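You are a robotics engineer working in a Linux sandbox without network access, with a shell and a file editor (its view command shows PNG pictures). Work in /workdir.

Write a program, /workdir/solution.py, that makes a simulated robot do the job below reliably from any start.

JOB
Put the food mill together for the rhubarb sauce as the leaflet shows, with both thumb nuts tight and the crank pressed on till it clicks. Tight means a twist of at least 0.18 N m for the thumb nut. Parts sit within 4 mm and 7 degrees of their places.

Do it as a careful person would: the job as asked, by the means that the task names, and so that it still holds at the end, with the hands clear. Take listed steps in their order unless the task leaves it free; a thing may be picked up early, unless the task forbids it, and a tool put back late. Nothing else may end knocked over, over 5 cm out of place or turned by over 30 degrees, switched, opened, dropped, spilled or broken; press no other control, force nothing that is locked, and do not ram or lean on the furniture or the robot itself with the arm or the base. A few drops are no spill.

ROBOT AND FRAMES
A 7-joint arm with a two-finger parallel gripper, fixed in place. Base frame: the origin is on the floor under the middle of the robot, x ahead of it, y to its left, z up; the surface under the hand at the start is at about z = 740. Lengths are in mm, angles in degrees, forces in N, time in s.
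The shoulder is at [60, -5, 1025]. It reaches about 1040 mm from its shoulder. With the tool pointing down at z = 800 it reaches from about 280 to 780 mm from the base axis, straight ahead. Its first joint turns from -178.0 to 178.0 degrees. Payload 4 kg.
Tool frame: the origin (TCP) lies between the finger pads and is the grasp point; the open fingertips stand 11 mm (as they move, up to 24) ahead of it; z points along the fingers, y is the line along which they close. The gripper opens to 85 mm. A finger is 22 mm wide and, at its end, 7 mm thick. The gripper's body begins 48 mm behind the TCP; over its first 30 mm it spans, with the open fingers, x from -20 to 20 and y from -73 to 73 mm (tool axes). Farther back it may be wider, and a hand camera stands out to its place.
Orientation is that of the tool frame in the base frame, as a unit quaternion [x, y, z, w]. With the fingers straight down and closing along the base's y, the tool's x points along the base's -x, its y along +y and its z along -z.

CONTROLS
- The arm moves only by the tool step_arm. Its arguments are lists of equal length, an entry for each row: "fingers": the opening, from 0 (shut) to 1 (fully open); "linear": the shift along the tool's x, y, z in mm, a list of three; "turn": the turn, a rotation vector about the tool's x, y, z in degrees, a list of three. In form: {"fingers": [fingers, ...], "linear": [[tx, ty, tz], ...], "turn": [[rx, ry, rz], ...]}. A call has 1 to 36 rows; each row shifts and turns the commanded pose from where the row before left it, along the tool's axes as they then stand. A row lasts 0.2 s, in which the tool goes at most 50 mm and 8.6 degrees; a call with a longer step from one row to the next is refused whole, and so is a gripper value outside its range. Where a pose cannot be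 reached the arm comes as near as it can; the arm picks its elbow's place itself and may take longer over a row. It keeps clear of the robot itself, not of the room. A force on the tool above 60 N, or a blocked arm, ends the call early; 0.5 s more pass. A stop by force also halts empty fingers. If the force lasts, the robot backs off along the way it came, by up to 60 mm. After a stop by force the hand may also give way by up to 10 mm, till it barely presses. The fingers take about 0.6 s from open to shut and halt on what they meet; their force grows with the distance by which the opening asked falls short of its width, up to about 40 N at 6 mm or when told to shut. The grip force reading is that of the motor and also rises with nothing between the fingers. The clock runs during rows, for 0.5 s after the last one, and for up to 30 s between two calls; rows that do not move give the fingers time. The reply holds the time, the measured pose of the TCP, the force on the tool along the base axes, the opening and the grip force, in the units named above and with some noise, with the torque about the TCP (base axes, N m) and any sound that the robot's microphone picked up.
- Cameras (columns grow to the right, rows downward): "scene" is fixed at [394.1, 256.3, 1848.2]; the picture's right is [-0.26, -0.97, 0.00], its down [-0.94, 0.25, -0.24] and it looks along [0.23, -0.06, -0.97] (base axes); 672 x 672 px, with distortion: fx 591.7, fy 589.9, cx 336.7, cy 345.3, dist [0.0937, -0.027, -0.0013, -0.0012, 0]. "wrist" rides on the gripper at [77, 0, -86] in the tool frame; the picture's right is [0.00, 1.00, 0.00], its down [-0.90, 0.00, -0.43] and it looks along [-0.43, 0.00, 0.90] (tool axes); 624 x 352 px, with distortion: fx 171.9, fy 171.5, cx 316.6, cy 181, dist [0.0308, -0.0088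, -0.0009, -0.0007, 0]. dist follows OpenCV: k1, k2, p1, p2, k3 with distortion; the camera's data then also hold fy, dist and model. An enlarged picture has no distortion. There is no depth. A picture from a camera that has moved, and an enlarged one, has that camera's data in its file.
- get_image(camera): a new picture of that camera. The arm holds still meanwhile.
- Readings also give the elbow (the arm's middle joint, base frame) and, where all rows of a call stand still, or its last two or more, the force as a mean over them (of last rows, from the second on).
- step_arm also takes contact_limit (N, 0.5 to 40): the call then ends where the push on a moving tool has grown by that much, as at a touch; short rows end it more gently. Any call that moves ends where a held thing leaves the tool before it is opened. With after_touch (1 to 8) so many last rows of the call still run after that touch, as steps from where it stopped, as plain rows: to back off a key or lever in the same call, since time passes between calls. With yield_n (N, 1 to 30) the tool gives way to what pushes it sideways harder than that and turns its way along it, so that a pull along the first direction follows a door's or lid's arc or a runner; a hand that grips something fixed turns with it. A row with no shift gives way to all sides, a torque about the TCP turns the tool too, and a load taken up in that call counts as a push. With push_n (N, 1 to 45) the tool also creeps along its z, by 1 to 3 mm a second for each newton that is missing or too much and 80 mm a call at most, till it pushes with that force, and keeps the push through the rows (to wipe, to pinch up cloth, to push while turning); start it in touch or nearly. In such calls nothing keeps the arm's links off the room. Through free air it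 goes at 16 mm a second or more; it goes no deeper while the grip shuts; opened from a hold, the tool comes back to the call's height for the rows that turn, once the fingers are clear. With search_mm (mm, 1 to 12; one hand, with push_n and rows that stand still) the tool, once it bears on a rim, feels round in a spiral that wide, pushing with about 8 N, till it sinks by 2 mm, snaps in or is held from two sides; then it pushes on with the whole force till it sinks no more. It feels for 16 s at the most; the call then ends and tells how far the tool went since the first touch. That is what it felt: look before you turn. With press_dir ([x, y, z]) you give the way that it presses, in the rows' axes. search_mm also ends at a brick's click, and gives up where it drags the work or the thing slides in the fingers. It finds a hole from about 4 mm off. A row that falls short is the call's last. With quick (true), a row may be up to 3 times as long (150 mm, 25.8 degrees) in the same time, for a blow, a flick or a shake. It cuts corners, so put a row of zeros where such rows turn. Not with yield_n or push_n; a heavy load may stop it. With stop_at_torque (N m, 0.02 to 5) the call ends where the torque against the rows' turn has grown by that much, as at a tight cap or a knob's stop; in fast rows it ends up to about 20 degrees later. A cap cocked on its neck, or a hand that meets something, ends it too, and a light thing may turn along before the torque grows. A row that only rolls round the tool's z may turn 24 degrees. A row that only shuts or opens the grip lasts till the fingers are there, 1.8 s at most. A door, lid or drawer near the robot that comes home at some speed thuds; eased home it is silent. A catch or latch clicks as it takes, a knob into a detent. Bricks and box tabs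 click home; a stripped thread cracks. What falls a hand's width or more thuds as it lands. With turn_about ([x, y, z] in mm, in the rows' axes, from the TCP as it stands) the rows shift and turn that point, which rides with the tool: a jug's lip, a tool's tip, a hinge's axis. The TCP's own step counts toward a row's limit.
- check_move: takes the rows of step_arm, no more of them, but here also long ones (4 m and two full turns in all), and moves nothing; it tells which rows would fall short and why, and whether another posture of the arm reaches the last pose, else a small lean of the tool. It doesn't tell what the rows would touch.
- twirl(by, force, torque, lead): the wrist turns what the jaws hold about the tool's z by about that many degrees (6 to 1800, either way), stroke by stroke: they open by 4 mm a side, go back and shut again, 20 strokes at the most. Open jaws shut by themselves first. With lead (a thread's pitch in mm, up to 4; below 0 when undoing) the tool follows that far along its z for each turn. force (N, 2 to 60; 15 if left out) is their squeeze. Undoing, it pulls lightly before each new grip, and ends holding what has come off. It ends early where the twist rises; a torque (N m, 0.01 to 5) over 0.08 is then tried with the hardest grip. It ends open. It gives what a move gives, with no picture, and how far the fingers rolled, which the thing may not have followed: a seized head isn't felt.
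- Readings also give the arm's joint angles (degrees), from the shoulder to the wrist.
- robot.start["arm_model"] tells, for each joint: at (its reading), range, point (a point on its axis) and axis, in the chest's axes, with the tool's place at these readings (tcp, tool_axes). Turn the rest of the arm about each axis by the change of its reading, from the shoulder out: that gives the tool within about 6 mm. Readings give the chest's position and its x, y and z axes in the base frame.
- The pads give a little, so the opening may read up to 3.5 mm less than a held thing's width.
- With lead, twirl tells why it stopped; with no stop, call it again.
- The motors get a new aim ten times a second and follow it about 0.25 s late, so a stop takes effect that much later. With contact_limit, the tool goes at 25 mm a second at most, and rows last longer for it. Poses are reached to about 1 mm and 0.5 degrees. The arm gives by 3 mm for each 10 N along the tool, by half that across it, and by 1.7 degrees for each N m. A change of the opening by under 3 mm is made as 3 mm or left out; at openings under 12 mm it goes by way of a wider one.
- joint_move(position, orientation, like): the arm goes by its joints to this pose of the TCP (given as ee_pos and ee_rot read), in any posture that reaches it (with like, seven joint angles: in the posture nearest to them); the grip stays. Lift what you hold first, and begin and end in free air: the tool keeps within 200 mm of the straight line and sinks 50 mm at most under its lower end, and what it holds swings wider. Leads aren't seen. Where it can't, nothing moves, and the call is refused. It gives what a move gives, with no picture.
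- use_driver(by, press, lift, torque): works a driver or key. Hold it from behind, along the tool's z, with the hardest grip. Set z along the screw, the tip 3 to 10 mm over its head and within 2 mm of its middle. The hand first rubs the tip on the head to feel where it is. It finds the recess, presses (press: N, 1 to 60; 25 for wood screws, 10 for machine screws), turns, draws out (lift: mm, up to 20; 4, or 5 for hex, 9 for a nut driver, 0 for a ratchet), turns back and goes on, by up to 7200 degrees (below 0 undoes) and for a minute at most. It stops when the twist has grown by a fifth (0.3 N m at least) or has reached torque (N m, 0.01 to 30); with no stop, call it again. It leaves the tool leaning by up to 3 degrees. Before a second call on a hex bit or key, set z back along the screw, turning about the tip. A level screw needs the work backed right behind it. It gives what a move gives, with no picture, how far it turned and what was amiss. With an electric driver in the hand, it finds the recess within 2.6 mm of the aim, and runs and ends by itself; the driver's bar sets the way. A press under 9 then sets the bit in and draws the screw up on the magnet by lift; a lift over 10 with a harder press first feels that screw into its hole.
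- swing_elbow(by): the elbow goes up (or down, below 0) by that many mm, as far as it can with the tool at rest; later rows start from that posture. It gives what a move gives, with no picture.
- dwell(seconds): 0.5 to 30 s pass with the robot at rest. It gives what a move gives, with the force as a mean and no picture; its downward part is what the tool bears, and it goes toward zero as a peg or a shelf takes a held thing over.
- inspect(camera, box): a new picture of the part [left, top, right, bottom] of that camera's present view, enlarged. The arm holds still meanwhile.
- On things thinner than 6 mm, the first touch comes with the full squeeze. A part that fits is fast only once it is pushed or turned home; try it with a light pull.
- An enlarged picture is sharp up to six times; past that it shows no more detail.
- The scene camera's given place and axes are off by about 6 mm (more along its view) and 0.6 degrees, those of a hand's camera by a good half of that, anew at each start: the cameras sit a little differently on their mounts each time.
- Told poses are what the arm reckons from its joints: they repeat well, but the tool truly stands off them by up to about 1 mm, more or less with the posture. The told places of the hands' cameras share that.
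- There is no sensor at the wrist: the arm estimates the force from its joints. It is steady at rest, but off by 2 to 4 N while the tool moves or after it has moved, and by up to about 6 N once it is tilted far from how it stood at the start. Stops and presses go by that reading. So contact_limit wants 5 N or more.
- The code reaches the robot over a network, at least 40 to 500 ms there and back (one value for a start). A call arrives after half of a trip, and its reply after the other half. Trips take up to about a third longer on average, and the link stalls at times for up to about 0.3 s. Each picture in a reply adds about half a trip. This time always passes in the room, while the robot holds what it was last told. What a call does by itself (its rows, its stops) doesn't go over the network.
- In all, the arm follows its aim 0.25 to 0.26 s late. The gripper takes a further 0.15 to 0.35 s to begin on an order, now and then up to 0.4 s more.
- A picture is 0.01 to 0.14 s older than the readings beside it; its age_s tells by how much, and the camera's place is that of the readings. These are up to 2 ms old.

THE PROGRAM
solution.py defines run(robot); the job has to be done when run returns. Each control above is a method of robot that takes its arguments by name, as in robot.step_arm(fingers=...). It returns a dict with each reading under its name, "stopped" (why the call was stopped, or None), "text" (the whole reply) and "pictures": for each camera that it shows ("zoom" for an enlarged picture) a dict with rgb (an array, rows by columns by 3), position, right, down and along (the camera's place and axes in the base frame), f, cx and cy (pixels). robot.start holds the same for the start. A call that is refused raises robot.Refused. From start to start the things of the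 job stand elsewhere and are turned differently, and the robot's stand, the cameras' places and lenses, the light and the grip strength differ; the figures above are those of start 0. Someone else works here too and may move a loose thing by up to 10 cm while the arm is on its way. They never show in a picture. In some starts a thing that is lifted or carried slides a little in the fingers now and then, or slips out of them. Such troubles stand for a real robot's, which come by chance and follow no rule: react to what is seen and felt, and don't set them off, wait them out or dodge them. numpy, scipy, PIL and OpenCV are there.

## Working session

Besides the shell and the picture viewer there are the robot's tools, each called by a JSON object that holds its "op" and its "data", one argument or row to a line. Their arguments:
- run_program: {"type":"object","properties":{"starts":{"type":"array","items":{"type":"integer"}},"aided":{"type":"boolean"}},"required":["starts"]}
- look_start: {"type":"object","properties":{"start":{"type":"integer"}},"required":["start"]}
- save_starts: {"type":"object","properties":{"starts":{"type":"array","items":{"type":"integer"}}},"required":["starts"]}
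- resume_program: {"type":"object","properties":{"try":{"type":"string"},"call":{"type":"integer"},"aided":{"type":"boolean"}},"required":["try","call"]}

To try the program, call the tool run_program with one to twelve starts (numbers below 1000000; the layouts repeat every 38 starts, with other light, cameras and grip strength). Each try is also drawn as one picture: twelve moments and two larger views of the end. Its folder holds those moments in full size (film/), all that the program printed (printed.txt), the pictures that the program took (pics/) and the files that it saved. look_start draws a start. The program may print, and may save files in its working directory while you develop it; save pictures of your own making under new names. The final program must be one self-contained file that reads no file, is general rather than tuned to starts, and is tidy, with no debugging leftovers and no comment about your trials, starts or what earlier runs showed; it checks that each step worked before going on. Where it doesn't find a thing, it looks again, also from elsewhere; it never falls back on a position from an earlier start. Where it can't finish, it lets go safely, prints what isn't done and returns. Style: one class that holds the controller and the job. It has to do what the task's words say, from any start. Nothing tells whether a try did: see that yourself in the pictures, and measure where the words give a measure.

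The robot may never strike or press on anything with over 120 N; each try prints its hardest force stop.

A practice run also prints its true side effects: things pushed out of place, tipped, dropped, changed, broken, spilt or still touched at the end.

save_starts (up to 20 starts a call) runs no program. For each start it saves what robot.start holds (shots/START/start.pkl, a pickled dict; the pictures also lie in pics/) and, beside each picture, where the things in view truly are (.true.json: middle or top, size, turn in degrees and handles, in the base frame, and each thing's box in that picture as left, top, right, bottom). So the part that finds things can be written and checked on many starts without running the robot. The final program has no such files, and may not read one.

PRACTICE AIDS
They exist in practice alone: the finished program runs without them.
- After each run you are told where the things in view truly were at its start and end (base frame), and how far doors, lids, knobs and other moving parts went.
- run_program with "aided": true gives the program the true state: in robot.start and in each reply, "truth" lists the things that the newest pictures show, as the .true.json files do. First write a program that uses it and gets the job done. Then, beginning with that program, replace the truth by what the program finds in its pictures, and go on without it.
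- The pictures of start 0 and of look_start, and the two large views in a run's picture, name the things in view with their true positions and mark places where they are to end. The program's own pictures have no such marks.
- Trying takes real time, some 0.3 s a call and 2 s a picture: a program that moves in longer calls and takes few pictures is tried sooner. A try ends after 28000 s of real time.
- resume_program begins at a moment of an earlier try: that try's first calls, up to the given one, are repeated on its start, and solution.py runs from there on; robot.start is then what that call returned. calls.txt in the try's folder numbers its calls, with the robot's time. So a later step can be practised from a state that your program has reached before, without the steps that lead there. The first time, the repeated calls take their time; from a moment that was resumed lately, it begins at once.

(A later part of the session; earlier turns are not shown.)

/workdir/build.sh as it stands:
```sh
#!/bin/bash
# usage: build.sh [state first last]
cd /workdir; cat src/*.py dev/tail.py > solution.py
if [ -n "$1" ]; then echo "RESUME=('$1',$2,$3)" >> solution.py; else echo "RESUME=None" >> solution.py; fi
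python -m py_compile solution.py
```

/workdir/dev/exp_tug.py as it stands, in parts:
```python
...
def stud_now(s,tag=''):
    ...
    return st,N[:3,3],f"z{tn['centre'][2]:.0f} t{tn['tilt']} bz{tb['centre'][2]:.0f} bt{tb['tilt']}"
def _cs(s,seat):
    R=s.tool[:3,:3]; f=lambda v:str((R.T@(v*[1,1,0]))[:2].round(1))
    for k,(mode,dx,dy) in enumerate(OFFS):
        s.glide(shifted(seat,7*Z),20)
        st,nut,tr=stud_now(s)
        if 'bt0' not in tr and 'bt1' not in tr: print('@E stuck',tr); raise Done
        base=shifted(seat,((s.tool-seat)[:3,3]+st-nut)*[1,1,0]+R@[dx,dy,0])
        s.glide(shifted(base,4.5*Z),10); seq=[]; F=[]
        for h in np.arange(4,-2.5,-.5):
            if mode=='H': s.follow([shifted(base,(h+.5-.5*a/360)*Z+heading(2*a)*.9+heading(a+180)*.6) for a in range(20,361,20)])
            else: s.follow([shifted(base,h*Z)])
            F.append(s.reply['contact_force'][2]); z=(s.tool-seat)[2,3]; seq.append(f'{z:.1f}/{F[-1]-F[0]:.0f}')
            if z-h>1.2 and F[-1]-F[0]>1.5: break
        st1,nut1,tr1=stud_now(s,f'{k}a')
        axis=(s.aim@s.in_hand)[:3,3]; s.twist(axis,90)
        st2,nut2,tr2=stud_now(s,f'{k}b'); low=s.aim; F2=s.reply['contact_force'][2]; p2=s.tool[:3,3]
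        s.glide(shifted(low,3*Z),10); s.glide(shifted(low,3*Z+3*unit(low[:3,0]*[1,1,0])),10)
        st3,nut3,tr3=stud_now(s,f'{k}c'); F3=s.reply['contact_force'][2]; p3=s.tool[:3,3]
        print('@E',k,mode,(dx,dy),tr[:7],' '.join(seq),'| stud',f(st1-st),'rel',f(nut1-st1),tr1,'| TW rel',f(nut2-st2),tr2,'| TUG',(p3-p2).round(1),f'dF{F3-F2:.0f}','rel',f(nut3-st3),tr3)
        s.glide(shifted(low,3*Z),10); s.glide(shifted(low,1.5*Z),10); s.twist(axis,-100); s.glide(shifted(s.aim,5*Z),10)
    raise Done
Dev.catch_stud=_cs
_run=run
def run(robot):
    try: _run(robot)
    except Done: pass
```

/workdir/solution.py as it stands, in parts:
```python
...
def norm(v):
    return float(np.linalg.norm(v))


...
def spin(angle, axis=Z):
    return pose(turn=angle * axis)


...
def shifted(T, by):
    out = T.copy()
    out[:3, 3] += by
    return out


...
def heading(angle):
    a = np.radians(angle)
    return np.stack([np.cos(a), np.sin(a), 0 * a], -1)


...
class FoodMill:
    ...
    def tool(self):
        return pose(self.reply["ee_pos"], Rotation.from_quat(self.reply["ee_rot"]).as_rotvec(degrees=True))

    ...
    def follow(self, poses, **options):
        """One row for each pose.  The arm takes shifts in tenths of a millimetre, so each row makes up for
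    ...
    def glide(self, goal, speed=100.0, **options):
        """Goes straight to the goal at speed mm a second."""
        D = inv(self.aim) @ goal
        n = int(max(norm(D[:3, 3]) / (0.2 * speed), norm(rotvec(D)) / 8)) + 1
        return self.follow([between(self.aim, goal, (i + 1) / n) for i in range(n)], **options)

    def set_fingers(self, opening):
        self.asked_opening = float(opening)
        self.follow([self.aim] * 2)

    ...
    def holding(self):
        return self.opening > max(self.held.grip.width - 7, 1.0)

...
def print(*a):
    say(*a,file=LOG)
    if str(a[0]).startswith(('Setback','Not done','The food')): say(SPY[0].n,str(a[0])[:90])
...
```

```bash
cd /workdir && python - <<'EOF'
s=open('dev/exp_tug.py').read()
a=s.index('def _cs'); b=s.index('Dev.catch_stud')
s=s[:a]+'''def _cs(s,seat):
    f=lambda v:'[%.1f %.1f]'%tuple(v[:2]); rng=np.random.default_rng(int(s.tool[0,3]*10)); MODES='MFQCH'
    k0=rng.integers(5); Zs=(seat@s.in_hand)[2,3]; z_seat=seat[2,3]
    for k in range(45):
        mode=MODES[(k+k0)%len(MODES)]; off=np.r_[rng.normal(0,.45,2),0]
        st,nut,tr=stud_now(s,f'{k}o')
        if 'bt0' not in tr:
            s.glide(shifted(s.aim,-4*Z),10); s.follow([shifted(s.aim,-3*Z)@spin(-20)]); s.follow([shifted(s.aim,8*Z)],quick=True); s.follow([s.aim@spin(20)])
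            st,nut,tr2=stud_now(s); print('@E lifted',tr,'->',tr2); tr=tr2
            if 'bt0' not in tr: raise Done
        if not s.holding(): raise Done
        ih=nut-s.tool[:3,3]; base=seat.copy(); base[:3,3]=np.r_[st[:2],895.6]-ih+off
        s.glide(shifted(base,5*Z),20); off=s.tool[:3,3]+ih-st; F0=s.reply['contact_force'][2]; w0=s.opening
        if mode=='F': s.follow([shifted(base,-.7*Z)])
        if mode=='Q': s.follow([shifted(base,-2.5*Z),shifted(base,-.7*Z)])
        if mode=='M': s.glide(shifted(base,-.7*Z),4)
        if mode=='C': s.glide(shifted(base,-.7*Z),1)
        if mode=='H': s.follow([shifted(base,(5-5.7*a/1080)*Z+heading(a)*(a<1080)) for a in range(40,1081,40)])
        z=(s.tool-base)[2,3]; F=s.reply['contact_force'][2]-F0
        st1,nut1,tr1=stud_now(s,f'{k}a')
        print('@E',k,mode,f'creep{z_seat-base[2,3]:.1f}',tr[:7],'off',f(off),f'z{z:.1f}/{F:.0f} w{w0}/{s.opening}','stud',f(st1-st),'rel',f(nut1-st1),tr1,s.reply.get('heard') or '')
        if abs(z_seat-base[2,3])>1.5 and tr1.startswith('z903') and norm((nut1-st1)[:2])<2:
            s.set_fingers(37); base[2,3]=z_seat; s.glide(base,10); s.set_fingers(0)
        s.follow([shifted(base,8*Z)])
    raise Done
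'''+s[b:]
open('dev/exp_stat.py','w').write(s)
EOF
./build.sh; cat dev/exp_stat.py >> solution.py; python -m py_compile solution.py
```

```text
(no output)
```

{"op": "run_program", "data": {
  "starts": [129,130,133,134,135,136,137,140],
  "aided": true
}}

```text
start 129: the program ran to its end; ended at 1284 s after 795 calls; force stops 0; side effects: mill nut1 is still touched; picture: runs/043_start129/film.png
truly, at the start (base frame, mm): mill stand middle [572.0, 134.0, 755.0], turned 3.0 degrees; mill leg middle [452.0, 327.0, 790.0], turned 92.0 degrees; mill leg middle [502.0, 329.0, 790.0], turned 92.0 degrees; mill leg middle [552.0, 330.0, 790.0], turned 92.0 degrees; sauce bowl middle [428.0, 455.0, 771.0], turned 171.0 degrees; mill pan middle [639.0, 507.0, 784.0], turned -48.0 degrees; sieve disc middle [584.0, -139.0, 759.0], turned 93.0 degrees; mill paddle middle [403.0, 4.0, 793.0], turned 52.0 degrees; mill spring middle [384.0, -227.0, 751.0], turned -52.0 degrees; mill bridge middle [670.0, -120.0, 759.0], turned -90.0 degrees; thumb nut middle [581.0, -263.0, 751.0], turned -8.0 degrees; thumb nut middle [468.0, -262.0, 752.0], turned -70.0 degrees; mill crank middle [648.0, -247.0, 760.0], turned -164.0 degrees; mill pan board middle [559.0, 430.0, 751.0], turned -88.0 degrees
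truly, at the end (base frame, mm): mill stand middle [572.0, 134.0, 755.0], turned 3.0 degrees; mill leg middle [569.0, 205.0, 794.0], turned -172.0 degrees; mill leg middle [635.0, 102.0, 794.0], turned 153.0 degrees; mill pan middle [579.0, 130.0, 861.0], turned -117.0 degrees; sieve disc middle [570.0, 133.0, 840.0], turned 46.0 degrees; mill paddle middle [570.0, 134.0, 877.0], turned -11.0 degrees; mill spring middle [569.0, 134.0, 871.0], turned 127.0 degrees; mill bridge middle [571.0, 134.0, 886.0], turned -117.0 degrees; thumb nut middle [576.0, -201.0, 756.0], turned 4.0 degrees; thumb nut middle [538.0, 68.0, 912.0], turned -80.0 degrees; mill crank middle [648.0, -247.0, 760.0], turned -164.0 degrees; mill parts board middle [550.0, -120.0, 750.0], turned -90.0 degrees; food mill leaflet middle [897.0, 211.0, 873.0], turned -84.0 degrees; mill pan board middle [559.0, 430.0, 751.0], turned -88.0 degrees
402 Setback: the spring slid in the fingers on its way

start 130: the program ran to its end; ended at 1034 s after 752 calls; force stops 0; side effects: mill nut0 is still touched; picture: runs/043_start130/film.png
truly, at the start (base frame, mm): mill stand middle [667.0, 144.0, 755.0], turned 98.0 degrees; mill leg middle [506.0, 316.0, 790.0], turned 93.0 degrees; mill leg middle [556.0, 319.0, 790.0], turned 93.0 degrees; mill leg middle [605.0, 322.0, 790.0], turned 93.0 degrees; sauce bowl middle [456.0, 449.0, 771.0], turned 10.0 degrees; mill pan middle [638.0, 544.0, 784.0], turned 76.0 degrees; sieve disc middle [630.0, -50.0, 759.0], turned 90.0 degrees; mill paddle middle [515.0, -50.0, 793.0], turned -90.0 degrees; mill spring middle [427.0, -69.0, 749.0], turned -90.0 degrees; mill bridge middle [720.0, -120.0, 759.0], turned -90.0 degrees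; thumb nut middle [534.0, -266.0, 749.0], turned -27.0 degrees; thumb nut middle [450.0, -123.0, 756.0], turned -138.0 degrees; mill crank middle [649.0, -172.0, 760.0], turned -2.0 degrees; mill parts board middle [600.0, -120.0, 750.0], turned -90.0 degrees
truly, at the end (base frame, mm): mill stand middle [667.0, 144.0, 755.0], turned 98.0 degrees; mill leg middle [693.0, 209.0, 795.0], turned -13.0 degrees; mill leg middle [598.0, 134.0, 794.0], turned 16.0 degrees; sauce bowl middle [667.0, 144.0, 775.0], turned -128.0 degrees; mill pan middle [671.0, 152.0, 861.0], turned -22.0 degrees; sieve disc middle [667.0, 144.0, 840.0], turned 139.0 degrees; mill paddle middle [667.0, 144.0, 877.0], turned 112.0 degrees; mill spring middle [666.0, 144.0, 871.0], turned 68.0 degrees; mill bridge middle [667.0, 144.0, 886.0], turned 159.0 degrees; thumb nut middle [736.0, 117.0, 915.0], turned 76.0 degrees; thumb nut middle [450.0, -123.0, 756.0], turned -138.0 degrees; mill crank middle [649.0, -172.0, 760.0], turned -2.0 degrees; food mill leaflet middle [944.0, 157.0, 873.0], turned -92.0 degrees; mill parts board middle [600.0, -120.0, 750.0], turned -90.0 degrees; mill pan board middle [610.0, 422.0, 751.0], turned -87.0 degrees

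start 133: the program ran to its end; ended at 1673 s after 1076 calls; force stops 0; side effects: none; picture: runs/043_start133/film.png
truly, at the start (base frame, mm): mill stand middle [575.0, 189.0, 755.0], turned 72.0 degrees; mill leg middle [490.0, 360.0, 790.0], turned 90.0 degrees; mill leg middle [540.0, 360.0, 790.0], turned 90.0 degrees; mill leg middle [590.0, 360.0, 790.0], turned 90.0 degrees; sauce bowl middle [508.0, 509.0, 771.0], turned -109.0 degrees; mill pan middle [730.0, 534.0, 784.0], turned -125.0 degrees; sieve disc middle [630.0, 0.0, 759.0], turned 90.0 degrees; mill paddle middle [515.0, 0.0, 793.0], turned -90.0 degrees; mill spring middle [596.0, -84.0, 759.0], turned -65.0 degrees; mill bridge middle [720.0, -70.0, 759.0], turned -90.0 degrees; thumb nut middle [437.0, 43.0, 751.0], turned 150.0 degrees; thumb nut middle [432.0, -113.0, 748.0], turned -172.0 degrees; mill crank middle [680.0, -211.0, 756.0], turned 155.0 degrees; mill parts board middle [600.0, -70.0, 750.0], turned -90.0 degrees
truly, at the end (base frame, mm): mill stand middle [575.0, 189.0, 755.0], turned 72.0 degrees; mill leg middle [592.0, 123.0, 795.0], turned -11.0 degrees; mill leg middle [629.0, 237.0, 795.0], turned 14.0 degrees; mill leg middle [511.0, 212.0, 795.0], turned 4.0 degrees; sauce bowl middle [576.0, 190.0, 775.0], turned 169.0 degrees; mill pan middle [583.0, 189.0, 869.0], turned -171.0 degrees; sieve disc middle [579.0, 195.0, 849.0], turned 5.0 degrees; mill paddle middle [583.0, 199.0, 885.0], turned 177.0 degrees; mill spring middle [582.0, 199.0, 879.0], turned -163.0 degrees; mill bridge middle [583.0, 201.0, 894.0], turned -171.0 degrees; thumb nut middle [602.0, 11.0, 756.0], turned -88.0 degrees; thumb nut middle [601.0,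 -111.0, 756.0], turned -67.0 degrees; mill crank middle [680.0, -211.0, 756.0], turned 155.0 degrees
86 Setback: the bowl is no longer where it was
521 Setback: row 1 steps farther than a row can; nothing moved
593 Setback: the thumb nut did not go in
650 Setback: the thumb nut did not go in
692 Setback: the thumb nut did not go in
739 Setback: the thumb nut did not go in
827 Setback: the mill is not to be seen on its stand
903 Setback: the mill is not to be seen on its stand
979 Setback: the mill is not to be seen on its stand
1055 Setback: the mill is not to be seen on its stand
1058 Not done: thumb nut, thumb nut, crank

start 134: the program ran to its end; ended at 1073 s after 726 calls; force stops 0; side effects: mill nut1 is still touched; picture: runs/043_start134/film.png
truly, at the start (base frame, mm): mill stand middle [720.0, 87.0, 755.0], turned -82.0 degrees; mill leg middle [529.0, 247.0, 790.0], turned 91.0 degrees; mill leg middle [579.0, 248.0, 790.0], turned 91.0 degrees; mill leg middle [629.0, 250.0, 790.0], turned 91.0 degrees; sauce bowl middle [522.0, 403.0, 771.0], turned -102.0 degrees; mill pan middle [766.0, 444.0, 784.0], turned -54.0 degrees; sieve disc middle [692.0, -122.0, 759.0], turned -29.0 degrees; mill paddle middle [583.0, -106.0, 793.0], turned -90.0 degrees; mill spring middle [693.0, -230.0, 759.0], turned 160.0 degrees; mill bridge middle [788.0, -176.0, 759.0], turned -90.0 degrees; thumb nut middle [556.0, -32.0, 749.0], turned -157.0 degrees; thumb nut middle [620.0, -225.0, 756.0], turned -149.0 degrees; mill crank middle [679.0, -312.0, 755.0], turned -115.0 degrees; mill parts board middle [668.0, -176.0, 750.0], turned -90.0 degrees
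truly, at the end (base frame, mm): mill stand middle [720.0, 87.0, 755.0], turned -82.0 degrees; mill leg middle [676.0, 142.0, 794.0], turned -8.0 degrees; mill leg middle [693.0, 22.0, 795.0], turned -14.0 degrees; mill leg middle [789.0, 97.0, 795.0], turned 8.0 degrees; sauce bowl middle [720.0, 88.0, 775.0], turned 128.0 degrees; mill pan middle [714.0, 93.0, 861.0], turned 38.0 degrees; sieve disc middle [719.0, 87.0, 841.0], turned -114.0 degrees; mill paddle middle [719.0, 87.0, 878.0], turned -131.0 degrees; mill bridge middle [720.0, 87.0, 887.0], turned 38.0 degrees; thumb nut middle [556.0, -32.0, 749.0], turned -157.0 degrees; thumb nut middle [779.0, 132.0, 912.0], turned -15.0 degrees; mill crank middle [679.0, -312.0, 755.0], turned -115.0 degrees; food mill leaflet middle [996.0, 85.0, 873.0], turned -73.0 degrees; mill pan board middle [637.0, 350.0, 751.0], turned -89.0 degrees; mill parts board middle [668.0, -176.0, 750.0], turned -90.0 degrees

start 135: the program ran to its end; ended at 1138 s after 686 calls; force stops 1, the hardest at 60 N; side effects: mill bridge is still touched; mill nut0 is still touched; picture: runs/043_start135/film.png
truly, at the start (base frame, mm): mill stand middle [622.0, 286.0, 755.0], turned 175.0 degrees; mill leg middle [447.0, 476.0, 790.0], turned 94.0 degrees; mill leg middle [497.0, 479.0, 790.0], turned 94.0 degrees; mill leg middle [547.0, 483.0, 790.0], turned 94.0 degrees; sauce bowl middle [442.0, 627.0, 771.0], turned -164.0 degrees; mill pan middle [604.0, 670.0, 784.0], turned -180.0 degrees; sieve disc middle [604.0, 109.0, 759.0], turned 153.0 degrees; mill paddle middle [478.0, 89.0, 793.0], turned -91.0 degrees; mill spring middle [596.0, -106.0, 759.0], turned -70.0 degrees; mill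 bridge middle [681.0, 14.0, 759.0], turned -91.0 degrees; thumb nut middle [494.0, -28.0, 756.0], turned -89.0 degrees; thumb nut middle [445.0, 20.0, 756.0], turned 34.0 degrees; mill crank middle [612.0, -37.0, 760.0], turned 119.0 degrees; mill parts board middle [561.0, 17.0, 750.0], turned -91.0 degrees
truly, at the end (base frame, mm): mill stand middle [622.0, 287.0, 755.0], turned 175.0 degrees; mill leg middle [565.0, 327.0, 794.0], turned -98.0 degrees; mill leg middle [617.0, 218.0, 794.0], turned 12.0 degrees; mill leg middle [686.0, 317.0, 794.0], turned 114.0 degrees; sauce bowl middle [623.0, 287.0, 775.0], turned 122.0 degrees; mill pan middle [536.0, 143.0, 785.0], turned -35.0 degrees; sieve disc middle [530.0, 138.0, 764.0], turned -149.0 degrees; mill paddle middle [531.0, 139.0, 801.0], turned -56.0 degrees; mill spring middle [530.0, 140.0, 795.0], turned -25.0 degrees; mill bridge middle [532.0, 138.0, 810.0], turned -35.0 degrees; thumb nut middle [592.0, 93.0, 826.0], turned -22.0 degrees; thumb nut middle [445.0, 21.0, 755.0], turned 34.0 degrees; mill crank middle [612.0, -36.0, 760.0], turned 119.0 degrees; mill parts board middle [561.0, 17.0, 750.0], turned -91.0 degrees; food mill leaflet middle [843.0, 241.0, 873.0], turned -91.0 degrees
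414 Setback: stopped in row 7: the held thing left the tool; the commanded pose is now the mea
633 Setback: row 1 steps farther than a row can; nothing moved
639 Setback: stopped in row 5: the force on the tool passed its limit at 60 N (the readings ar
642 Setback: the arm did not get there
645 Setback: the arm did not get there
648 Setback: the arm did not get there
651 Setback: the arm did not get there
654 Setback: the arm did not get there
657 Setback: the arm did not get there
659 Setback: the arm did not get there
661 Setback: the arm did not get there
664 Setback: the arm did not get there
667 Setback: the arm did not get there
670 Setback: the arm did not get there
673 Setback: the arm did not get there
676 Setback: the arm did not get there
679 Setback: the arm did not get there
682 Setback: the arm did not get there
685 Setback: the arm did not get there
685 Not done: thumb nut, thumb nut, crank

start 136: the program ran to its end; ended at 1261 s after 895 calls; force stops 0; side effects: mill nut1 is still touched; picture: runs/043_start136/film.png
truly, at the start (base frame, mm): mill stand middle [613.0, 250.0, 755.0], turned -165.0 degrees; mill leg middle [490.0, 410.0, 790.0], turned 90.0 degrees; mill leg middle [540.0, 410.0, 790.0], turned 90.0 degrees; mill leg middle [590.0, 410.0, 790.0], turned 90.0 degrees; sauce bowl middle [485.0, 616.0, 771.0], turned -36.0 degrees; mill pan middle [688.0, 632.0, 784.0], turned -41.0 degrees; sieve disc middle [583.0, 43.0, 759.0], turned 23.0 degrees; mill paddle middle [437.0, 49.0, 793.0], turned -9.0 degrees; mill spring middle [584.0, -65.0, 759.0], turned -152.0 degrees; mill bridge middle [710.0, -36.0, 759.0], turned -90.0 degrees; thumb nut middle [561.0, -136.0, 756.0], turned 118.0 degrees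; thumb nut middle [501.0, -58.0, 755.0], turned -129.0 degrees; mill crank middle [628.0, -135.0, 760.0], turned 156.0 degrees
truly, at the end (base frame, mm): mill stand middle [613.0, 250.0, 755.0], turned -165.0 degrees; mill leg middle [545.0, 269.0, 795.0], turned 11.0 degrees; mill leg middle [630.0, 183.0, 795.0], turned -63.0 degrees; mill leg middle [662.0, 300.0, 795.0], turned 35.0 degrees; sauce bowl middle [613.0, 249.0, 775.0], turned -117.0 degrees; mill pan middle [618.0, 257.0, 861.0], turned -45.0 degrees; sieve disc middle [613.0, 251.0, 841.0], turned 54.0 degrees; mill paddle middle [613.0, 251.0, 878.0], turned 96.0 degrees; mill spring middle [613.0, 251.0, 871.0], turned -158.0 degrees; mill bridge middle [613.0, 251.0, 887.0], turned 134.0 degrees; thumb nut middle [591.0, 44.0, 756.0], turned -158.0 degrees; thumb nut middle [666.0, 195.0, 913.0], turned -68.0 degrees; mill crank middle [628.0, -135.0, 760.0], turned 156.0 degrees; food mill leaflet middle [934.0, 257.0, 873.0], turned -108.0 degrees; mill parts board middle [590.0, -36.0, 750.0], turned -90.0 degrees; mill pan board middle [600.0, 510.0, 751.0], turned -90.0 degrees
613 Setback: row 1 steps farther than a row can; nothing moved

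start 137: the program ran to its end; ended at 1130 s after 722 calls; force stops 0; side effects: mill nut0 is still touched; picture: runs/043_start137/film.png
truly, at the start (base frame, mm): mill stand middle [666.0, 156.0, 755.0], turned -83.0 degrees; mill leg middle [540.0, 310.0, 790.0], turned 90.0 degrees; mill leg middle [590.0, 310.0, 790.0], turned 90.0 degrees; mill leg middle [640.0, 310.0, 790.0], turned 90.0 degrees; sauce bowl middle [561.0, 532.0, 771.0], turned 175.0 degrees; mill pan middle [750.0, 488.0, 784.0], turned -120.0 degrees; sieve disc middle [522.0, -243.0, 759.0], turned 174.0 degrees; mill paddle middle [571.0, -13.0, 793.0], turned -174.0 degrees; mill spring middle [600.0, -144.0, 759.0], turned 112.0 degrees; mill bridge middle [782.0, -132.0, 759.0], turned -89.0 degrees; thumb nut middle [510.0, -108.0, 755.0], turned -74.0 degrees; thumb nut middle [716.0, -263.0, 756.0], turned 75.0 degrees; mill crank middle [728.0, -62.0, 760.0], turned -59.0 degrees; mill parts board middle [662.0, -134.0, 750.0], turned -89.0 degrees
truly, at the end (base frame, mm): mill stand middle [666.0, 156.0, 755.0], turned -83.0 degrees; mill leg middle [623.0, 212.0, 795.0], turned 168.0 degrees; mill leg middle [736.0, 165.0, 795.0], turned -59.0 degrees; sauce bowl middle [666.0, 156.0, 775.0], turned 69.0 degrees; mill pan middle [674.0, 157.0, 861.0], turned -83.0 degrees; sieve disc middle [667.0, 155.0, 841.0], turned 147.0 degrees; mill paddle middle [667.0, 154.0, 878.0], turned 12.0 degrees; mill spring middle [668.0, 153.0, 871.0], turned 28.0 degrees; mill bridge middle [667.0, 155.0, 887.0], turned 97.0 degrees; thumb nut middle [675.0, 83.0, 911.0], turned -61.0 degrees; thumb nut middle [716.0, -263.0, 756.0], turned 75.0 degrees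; mill crank middle [728.0, -62.0, 760.0], turned -59.0 degrees; mill parts board middle [662.0, -134.0, 750.0], turned -89.0 degrees; food mill leaflet middle [980.0, 140.0, 873.0], turned -89.0 degrees; mill pan board middle [650.0, 410.0, 751.0], turned -90.0 degrees

start 140: the program ran to its end; ended at 1202 s after 902 calls; force stops 0; side effects: mill nut0 is still touched; picture: runs/043_start140/film.png
truly, at the start (base frame, mm): mill stand middle [628.0, 203.0, 755.0], turned -77.0 degrees; mill leg middle [421.0, 394.0, 790.0], turned 88.0 degrees; mill leg middle [471.0, 393.0, 790.0], turned 88.0 degrees; mill leg middle [521.0, 391.0, 790.0], turned 88.0 degrees; sauce bowl middle [400.0, 538.0, 771.0], turned -146.0 degrees; mill pan middle [638.0, 606.0, 784.0], turned 23.0 degrees; sieve disc middle [603.0, -12.0, 759.0], turned 2.0 degrees; mill paddle middle [438.0, 34.0, 793.0], turned -174.0 degrees; mill spring middle [618.0, -173.0, 759.0], turned -131.0 degrees; mill bridge middle [682.0, -56.0, 759.0], turned -85.0 degrees; thumb nut middle [691.0, -170.0, 756.0], turned 118.0 degrees; thumb nut middle [437.0, -182.0, 756.0], turned 140.0 degrees; mill crank middle [518.0, -38.0, 760.0], turned 75.0 degrees; mill pan board middle [534.0, 490.0, 751.0], turned -92.0 degrees
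truly, at the end (base frame, mm): mill stand middle [628.0, 203.0, 755.0], turned -77.0 degrees; mill leg middle [696.0, 219.0, 794.0], turned -149.0 degrees; mill leg middle [608.0, 136.0, 794.0], turned -12.0 degrees; mill leg middle [580.0, 253.0, 794.0], turned -129.0 degrees; sauce bowl middle [628.0, 203.0, 775.0], turned 68.0 degrees; mill pan middle [623.0, 208.0, 861.0], turned 43.0 degrees; sieve disc middle [629.0, 201.0, 840.0], turned 105.0 degrees; mill paddle middle [629.0, 201.0, 878.0], turned 145.0 degrees; mill bridge middle [629.0, 202.0, 886.0], turned -137.0 degrees; thumb nut middle [683.0, 252.0, 915.0], turned 155.0 degrees; thumb nut middle [633.0, 406.0, 756.0], turned 22.0 degrees; mill crank middle [518.0, -38.0, 760.0], turned 75.0 degrees; food mill leaflet middle [861.0, 102.0, 873.0], turned -92.0 degrees; mill pan board middle [534.0, 490.0, 751.0], turned -92.0 degrees; mill parts board middle [562.0, -66.0, 750.0], turned -85.0 degrees
290 Setback: stopped in row 5: the held thing left the tool; the commanded pose is now the mea
622 Setback: row 1 steps farther than a row can; nothing moved
```

```bash
cd /workdir; cat > dev/stat.py <<'EOF'
import re,glob,sys,numpy as np,collections
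C=collections.defaultdict(list)
for f in sorted(glob.glob(f'runs/{sys.argv[1]}_start*/log.txt')):
    row=''
    for l in open(f):
        if l.startswith('@E lifted'): row+='L'
        m=re.match(r'@E (\d+) (\w) creep(\S+) .*off \[(\S+) (\S+)\] z(\S+)/(\S+) w(\S+)/(\S+) stud \[(\S+) (\S+)\] rel \[(\S+) (\S+)\] z(\d+) t(\d+) bz(\d+) bt(\d+)',l)
        if not m: continue
        v=[float(x) for x in m.groups()[2:]]; creep,ox,oy,z,F,w0,w1,sx,sy,rx,ry,nz,nt,bz,bt=v
        bad=np.hypot(rx,ry)>2.3 or nz>904 or bt>1
        C[m[2]].append((bad,np.hypot(sx,sy),np.hypot(ox,oy),z,F,nz))
        row+=m[2] if bad else '.'
        if bad: print(f[14:17],l[3:].strip())
    print(f[14:17],row)
for k,v in C.items():
    v=np.array(v); print(k,len(v),'bad',v[:,0].sum(),'stud>2.5',(v[:,1]>2.5).sum(),'mean',v[:,1:].mean(0).round(2))
EOF
python dev/stat.py 043
```

```text
129 8 M creep-0.9 z910 t1 off [-0.6 0.2] z-0.1/1 w23.5/23.5 stud [-1.4 0.6] rel [2.3 -1.1] z904 t0 bz887 bt0
129 13 M creep-0.9 z910 t0 off [-0.2 -0.0] z0.0/1 w23.5/23.5 stud [-1.7 0.7] rel [2.2 -0.8] z904 t0 bz887 bt0
129 16 C creep-1.0 z911 t0 off [0.7 1.1] z-0.1/3 w23.5/23.5 stud [-1.7 1.4] rel [2.4 0.1] z903 t0 bz887 bt0
129 27 H creep0.9 z911 t0 off [-1.0 1.4] z0.5/3 w23.5/23.5 stud [-1.9 0.9] rel [2.4 -0.2] z904 t0 bz887 bt0
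129 29 F creep0.3 z910 t0 off [-0.3 1.0] z-0.1/2 w23.5/23.5 stud [-2.1 2.7] rel [1.6 -2.4] z904 t0 bz887 bt0
129 32 H creep0.4 z911 t0 off [0.4 0.7] z-0.3/0 w23.5/23.5 stud [-0.6 1.6] rel [2.1 -1.2] z904 t0 bz887 bt0
129 37 H creep0.9 z911 t0 off [-0.6 0.3] z-0.1/3 w23.5/23.5 stud [-2.2 0.5] rel [2.5 -0.8] z904 t0 bz887 bt0
129 43 M creep-0.2 z911 t0 off [-0.6 0.8] z1.4/4 w23.5/23.5 stud [0.1 0.1] rel [0.1 2.3] z904 t0 bz886 bt0
129 ........M....M..C..........H.F..H....H.....M.
130 12 M creep-2.2 z912 t0 off [-0.8 0.3] z-1.2/-4 w23.6/23.6 stud [0.6 0.2] rel [-0.2 0.7] z906 t0 bz887 bt0
130 21 H creep-1.8 z914 t1 off [-0.4 -1.2] z0.4/-1 w23.6/23.6 stud [-0.4 0.6] rel [-0.6 -0.6] z905 t1 bz886 bt0
130 34 Q creep-1.0 z913 t1 off [1.1 0.1] z-1.3/1 w23.6/23.6 stud [10.4 0.5] rel [-10.9 -0.0] z901 t1 bz888 bt2
130 42 M creep-2.5 z904 t0 off [0.3 -1.1] z1.4/4 w23.6/23.6 stud [2.2 2.1] rel [-1.5 -2.9] z904 t0 bz886 bt0
130 ............M........H............Q.......M..
133 .
134 5 M creep-1.0 z913 t3 off [0.1 -1.1] z0.9/3 w23.6/23.6 stud [-0.3 -0.7] rel [2.3 -0.0] z905 t3 bz886 bt0
134 13 C creep-0.9 z912 t2 off [0.3 0.4] z1.4/3 w23.6/23.6 stud [-0.1 -0.3] rel [1.4 0.9] z905 t2 bz886 bt0
134 17 Q creep0.8 z913 t2 off [-0.2 -0.0] z0.0/-0 w23.6/23.6 stud [4.3 8.3] rel [-5.0 -9.8] z901 t4 bz888 bt2
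134 25 M creep-3.5 z911 t2 off [0.7 -0.7] z-0.9/0 w23.6/23.6 stud [-0.2 -0.5] rel [2.1 -0.9] z906 t2 bz886 bt0
134 30 M creep-2.6 z908 t1 off [0.2 0.0] z0.4/1 w23.6/23.6 stud [-0.4 -0.7] rel [1.0 0.5] z906 t1 bz886 bt0
134 32 Q creep-1.0 z912 t2 off [0.1 0.1] z0.6/3 w23.6/23.6 stud [-1.5 0.5] rel [1.8 -0.4] z905 t2 bz886 bt0
134 37 Q creep-3.0 z912 t2 off [0.3 0.3] z0.5/1 w23.6/23.6 stud [-0.1 -1.2] rel [0.9 -0.5] z906 t1 bz886 bt0
134 .....M.......C...Q.......M....M.Q....Q.......
135 15 F creep-1.2 z912 t2 off [-0.3 -0.3] z0.8/5 w23.6/23.6 stud [0.4 0.0] rel [-1.2 0.7] z905 t2 bz886 bt0
135 16 Q creep-0.5 z912 t2 off [-0.6 0.4] z1.4/4 w23.6/23.6 stud [0.1 -0.2] rel [-1.0 0.2] z905 t2 bz886 bt0
135 17 C creep0.5 z912 t2 off [0.0 -0.3] z2.1/5 w23.6/23.6 stud [-6.8 0.7] rel [7.8 -0.4] z904 t4 bz888 bt2
135 ...............FQC....
136 12 F creep0.1 z908 t0 off [-0.5 0.2] z0.6/4 w23.6/23.6 stud [-1.2 -1.3] rel [1.6 1.7] z904 t0 bz887 bt0
136 22 F creep-1.7 z909 t0 off [0.6 -0.4] z-0.8/-1 w23.6/23.6 stud [7.3 -4.0] rel [-7.7 4.5] z902 t2 bz888 bt1
136 30 H creep0.6 z912 t1 off [-0.0 0.5] z4.5/6 w23.6/23.6 stud [-6.6 2.7] rel [6.0 -1.7] z905 t1 bz887 bt0
136 12 M creep-0.1 z910 t0 off [-0.0 0.4] z-0.4/-0 w23.6/23.6 stud [9.7 -3.2] rel [-10.7 3.2] z902 t1 bz887 bt0
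136 27 M creep0.3 z910 t1 off [-0.9 0.6] z-1.1/-0 w23.6/23.6 stud [9.7 2.0] rel [-10.5 -1.2] z902 t2 bz887 bt0
136 30 C creep-1.2 z911 t0 off [0.4 0.2] z0.6/2 w23.6/23.6 stud [5.2 -0.4] rel [-4.3 0.6] z904 t1 bz887 bt1
136 32 M creep-1.7 z910 t0 off [-0.2 0.1] z0.9/3 w23.6/23.6 stud [5.8 1.9] rel [-4.9 -2.7] z905 t3 bz887 bt0
136 ............F.........F.......H............M..............M..C.M............
137 2 Q creep0.3 z910 t0 off [-1.0 0.8] z0.3/4 w23.6/23.6 stud [-1.9 0.9] rel [2.5 -0.2] z904 t0 bz887 bt0
137 7 Q creep0.2 z909 t0 off [0.5 0.4] z0.4/3 w23.6/23.6 stud [-1.5 0.4] rel [2.3 0.3] z904 t0 bz887 bt0
137 13 C creep-0.0 z911 t0 off [0.3 -0.3] z0.8/3 w23.6/23.6 stud [8.7 -0.3] rel [-8.1 0.4] z904 t2 bz887 bt0
137 14 H creep0.1 z911 t2 off [-0.2 1.5] z1.4/2 w23.6/23.6 stud [1.0 -2.5] rel [-0.9 3.3] z904 t1 bz887 bt0
137 22 Q creep-1.7 z915 t1 off [-0.1 -0.7] z1.1/-0 w23.6/23.6 stud [2.8 -3.2] rel [-3.2 3.4] z905 t0 bz887 bt0
137 31 F creep-0.4 z910 t0 off [0.7 -0.4] z-0.1/2 w23.6/23.6 stud [6.6 -8.1] rel [-6.3 8.4] z903 t0 bz888 bt2
137 37 Q creep-0.6 z913 t0 off [0.2 1.4] z0.6/2 w23.6/23.6 stud [-0.8 3.7] rel [1.7 -1.9] z904 t0 bz887 bt0
137 39 H creep-1.9 z910 t1 off [0.0 0.1] z-0.2/0 w23.6/23.6 stud [-1.7 1.6] rel [2.1 -1.0] z904 t0 bz887 bt0
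137 42 Q creep-1.3 z911 t1 off [-0.2 0.6] z0.8/4 w23.6/24.0 stud [0.0 1.7] rel [1.2 -1.2] z903 t3 bz889 bt3
137 44 H creep-4.2 z909 t1 off [0.4 -0.0] z1.0/4 w23.6/23.6 stud [3.0 -5.2] rel [-2.1 6.4] z904 t0 bz887 bt1
137 ..Q....Q.....CH.......Q........F.....Q.H..Q.H
140 13 H creep-1.2 z912 t0 off [0.4 -1.4] z0.6/0 w23.7/23.7 stud [0.4 -1.2] rel [-0.1 0.4] z905 t0 bz887 bt0
140 1 Q creep-1.0 z911 t2 off [-0.5 -0.5] z0.5/2 w23.7/23.7 stud [-0.8 -2.1] rel [-0.1 2.4] z903 t0 bz887 bt0
140 7 C creep-0.7 z913 t2 off [-0.0 -0.3] z0.9/2 w23.7/23.7 stud [0.6 -2.1] rel [-0.4 2.3] z904 t0 bz887 bt0
140 12 C creep-1.5 z914 t0 off [0.2 -0.0] z0.6/1 w23.7/23.7 stud [-1.2 -1.9] rel [2.0 1.6] z905 t0 bz887 bt0
140 19 M creep-0.8 z912 t0 off [0.4 0.1] z0.3/-1 w23.7/23.7 stud [0.5 -0.1] rel [-0.3 0.1] z905 t0 bz886 bt0
140 23 H creep-0.9 z913 t0 off [-0.0 0.4] z-0.2/2 w23.7/23.7 stud [-0.1 -0.5] rel [0.7 0.8] z905 t1 bz887 bt1
140 .............H.....Q.....C....C......M...H.....................
Q 69 bad 11.0 stud>2.5 8 mean [1.5500e+00 7.0000e-01 2.3000e-01 2.0700e+00 9.0342e+02]
C 68 bad 7.0 stud>2.5 5 mean [1.3200e+00 6.7000e-01 5.3000e-01 1.7400e+00 9.0351e+02]
H 69 bad 10.0 stud>2.5 6 mean [1.5100e+00 6.9000e-01 6.7000e-01 1.7400e+00 9.0349e+02]
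M 67 bad 12.0 stud>2.5 4 mean [1.410e+00 6.800e-01 6.400e-01 2.160e+00 9.036e+02]
F 69 bad 5.0 stud>2.5 6 mean [1.4200e+00 8.0000e-01 4.2000e-01 1.9100e+00 9.0335e+02]
```

```bash
cd /workdir && sed -n 1,84p src/d_vision.py; grep -n "^def hidden" -A50 src/b_shape.py
```

```text
# ---------------------------------------------------------------- fitting shapes to pictures

def project(view, points):
    p = apply(inv(view.T), points)
    return view.f * p[..., :2] / np.maximum(p[..., 2:], 1.0) + view.centre


def rays(view, pixels):
    xy = (np.asarray(pixels, float) - view.centre) / view.f
    return unit(np.concatenate([xy, np.ones_like(xy[..., :1])], -1)) @ view.T[:3, :3].T


def on_level(view, pixels, z):
    ray = rays(view, pixels)
    return view.T[:3, 3] + ray * (z - view.T[2, 3]) / np.minimum(ray[..., 2:], -1e-3)


def in_picture(view, pixels, margin=3):
    return ((pixels >= margin) & (pixels < np.array(view.rgb.shape[1::-1]) - margin - 1)).all(-1)


def pixel_size(view, point):
    return max(apply(inv(view.T), point)[2], 20.0) / view.f


def sample(image, pixels):
    return cv2.remap(image, pixels.astype(np.float32), None, cv2.INTER_LINEAR)


def edge_field(rgb, tint=None, blur=0.8):
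    """For each pixel the edge's strength times the cosine and the sine of twice its direction."""
    layers = tint(rgb) if tint else np.log(rgb.astype(np.float32) + 25)
    layers = cv2.GaussianBlur(layers, (0, 0), blur)
    gx, gy = (np.atleast_3d(cv2.Scharr(layers, -1, *d, scale=1 / 32)) for d in ((1, 0), (0, 1)))
    field = np.dstack([(gx * gx - gy * gy).sum(2), (2 * gx * gy).sum(2)])
    return field / np.sqrt(np.linalg.norm(field, axis=2, keepdims=True) + 1e-12)


def edge_response(field, twice):
    """The strength of the edges that run in the direction whose double angle is given."""
    size = np.hypot(field[..., 0], field[..., 1]) + 1e-9
    agreement = np.maximum((field[..., 0] * np.cos(twice) + field[..., 1] * np.sin(twice)) / size, 0)
    return size * agreement ** 3


def outline_in(view, shape, T, others=()):
    """The shape's visible contour: its points, their pixels and the normals in the picture."""
    points, tangents = contours(shape, T, view.T[:3, 3], others)
    pixels = project(view, apply(T, points))
    along = unit(project(view, apply(T, points + 0.1 * tangents)) - pixels)
    return points, pixels, along[:, ::-1] * [1, -1]


def match_edges(view, kind, T, reach):
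    """Pairs the contour with edges up to reach away: points, normals of the edges' planes of sight,
    and for each point how well an edge right at it bears it out."""
    points, pixels, normals = outline_in(view, kind.shape, T, view.others)
    keep = in_picture(view, pixels)
    points, pixels, normals = points[keep], pixels[keep], normals[keep]
    if len(points) < 6:
        return np.zeros((0, 3)), np.zeros((0, 3)), np.zeros(0), np.zeros(0)
    if kind.tint not in view.fields:
        view.fields[kind.tint] = edge_field(view.rgb, kind.tint)
    span = max(reach / pixel_size(view, apply(T, points.mean(0))), 1.6)
    step = 0.5 if span < 6 else 1.0
    offsets = np.arange(-np.ceil(span + 1), np.ceil(span + 1) + 0.01, step)
    along = normals[:, ::-1] * [1, -1]
    across = pixels[:, None] + offsets[:, None] * normals[:, None]
    field = sum(sample(view.fields[kind.tint], across + s * along[:, None]) for s in (-1.5, 0, 1.5)) / 3
    strength = edge_response(field, 2 * np.arctan2(normals[:, 1:], normals[:, :1]))
    left, middle, right = strength[:, :-2], strength[:, 1:-1], strength[:, 2:]
    peak = (middle >= left) & (middle > right)
    merit = peak * middle / (middle + 0.08) * np.exp(-1.5 * (offsets[1:-1] / span) ** 2)
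    best = np.arange(len(points)), merit.argmax(1)
    bend = np.minimum(left[best] - 2 * middle[best] + right[best], -1e-6)
    offset = offsets[1:-1][best[1]] + step * np.clip((left[best] - right[best]) / (2 * bend), -0.5, 0.5)
    weight = peak[best] * middle[best] ** 2 / (middle[best] ** 2 + 0.022 ** 2)
    hit = pixels + offset[:, None] * normals
    planes = unit(np.cross(rays(view, hit), rays(view, hit + along)))
    return points, planes, weight, weight * np.exp(-(offset / span) ** 4)


58:def hidden(shape, points, eye):
59-    """Which of the points the shape hides from the eye, all in the shape's frame."""
60-    ray, near, far = unit(eye - points), 0.9, np.linalg.norm(eye - points, axis=1, keepdims=True)
61-    out = np.zeros(len(points), bool)
62-    with np.errstate(all="ignore"):
63-        if len(shape.cones):
64-            cx, cy, r0, z0, r1, z1 = shape.cones.T
65-            px, py, pz = points[:, :1] - cx, points[:, 1:2] - cy, points[:, 2:] - z0
66-            dx, dy, dz = ray[:, :1], ray[:, 1:2], ray[:, 2:]
67-            rise = np.where(z1 == z0, 0.01, z1 - z0)
68-            k = (r1 - r0) / rise
69-            r = r0 + k * pz
70-            a, b = dx * dx + dy * dy - (k * dz) ** 2, px * dx + py * dy - r * k * dz
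71-            root = np.sqrt(b * b - a * (px * px + py * py - r * r))
72-            for t in ((root - b) / a, (-root - b) / a):
73-                out |= ((t > near) & (t < far) & (np.abs((pz + t * dz) / rise - 0.5) <= 0.5)).any(1)
74-        if len(shape.boxes):
75-            p = np.einsum("bij,nj->inb", shape.boxes[..., :3], points) + shape.boxes[..., 3].T[:, None]
76-            d = np.einsum("bij,nj->inb", shape.boxes[..., :3], ray)
77-            enter, leave = (-p / d - 1 / np.abs(d)).max(0), (-p / d + 1 / np.abs(d)).min(0)
78-            out |= ((leave > enter + 0.3) & (leave > near) & (enter < far)).any(1)
79-    return out
80-
81-
82-def contours(shape, T, eye, others=()):
83-    """Points and tangents of the edges and the outline that the eye sees, in the shape's frame."""
84-    e = apply(inv(T), eye)
85-    cx, cy, r, z, k = shape.skin.T
86-    cos = (r + k * (e[2] - z)) / np.maximum(np.hypot(e[0] - cx, e[1] - cy), 1e-6)
87-    points, tangents, wire = np.split(shape.edges, [3, 6], axis=1)
88-    found = [np.c_[points + wire * unit(np.cross(tangents, e - points)), tangents]]
89-    for side in (-1, 1):
90-        out = heading(np.degrees(np.arctan2(e[1] - cy, e[0] - cx) + side * np.arccos(np.clip(cos, -1, 1))))
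91-        rim = np.c_[np.c_[cx, cy, z] + (r[:, None] + 0.03) * out, unit(k[:, None] * out + Z)]
92-        found.append(rim[np.abs(cos) < 0.97])
93-    found = np.concatenate(found)
94-    foreshortening = np.linalg.norm(np.cross(found[:, 3:], unit(e - found[:, :3])), axis=1)
95-    found = found[foreshortening > 0.9 * (np.arange(len(found)) * 0.618 % 1) + 0.05]
96-    found = found[~hidden(shape, found[:, :3], e)]
97-    for other, place in others:
98-        found = found[~hidden(other, apply(inv(place) @ T, found[:, :3]), apply(inv(place), eye))]
99-    return found[:, :3], found[:, 3:]
100-
101-
102-def box_gap(boxes, points):
103-    """The least distance from the boxes to the points; below 0 if a point is inside."""
104-    if not len(points):
105-        return np.inf
106-    boxes = boxes.astype(points.dtype)
107-    half = 1 / np.linalg.norm(boxes[..., :3], axis=2, keepdims=True)
108-    out = (np.abs(boxes[..., :3] @ points.T + boxes[..., 3:]) - 1) * half
```

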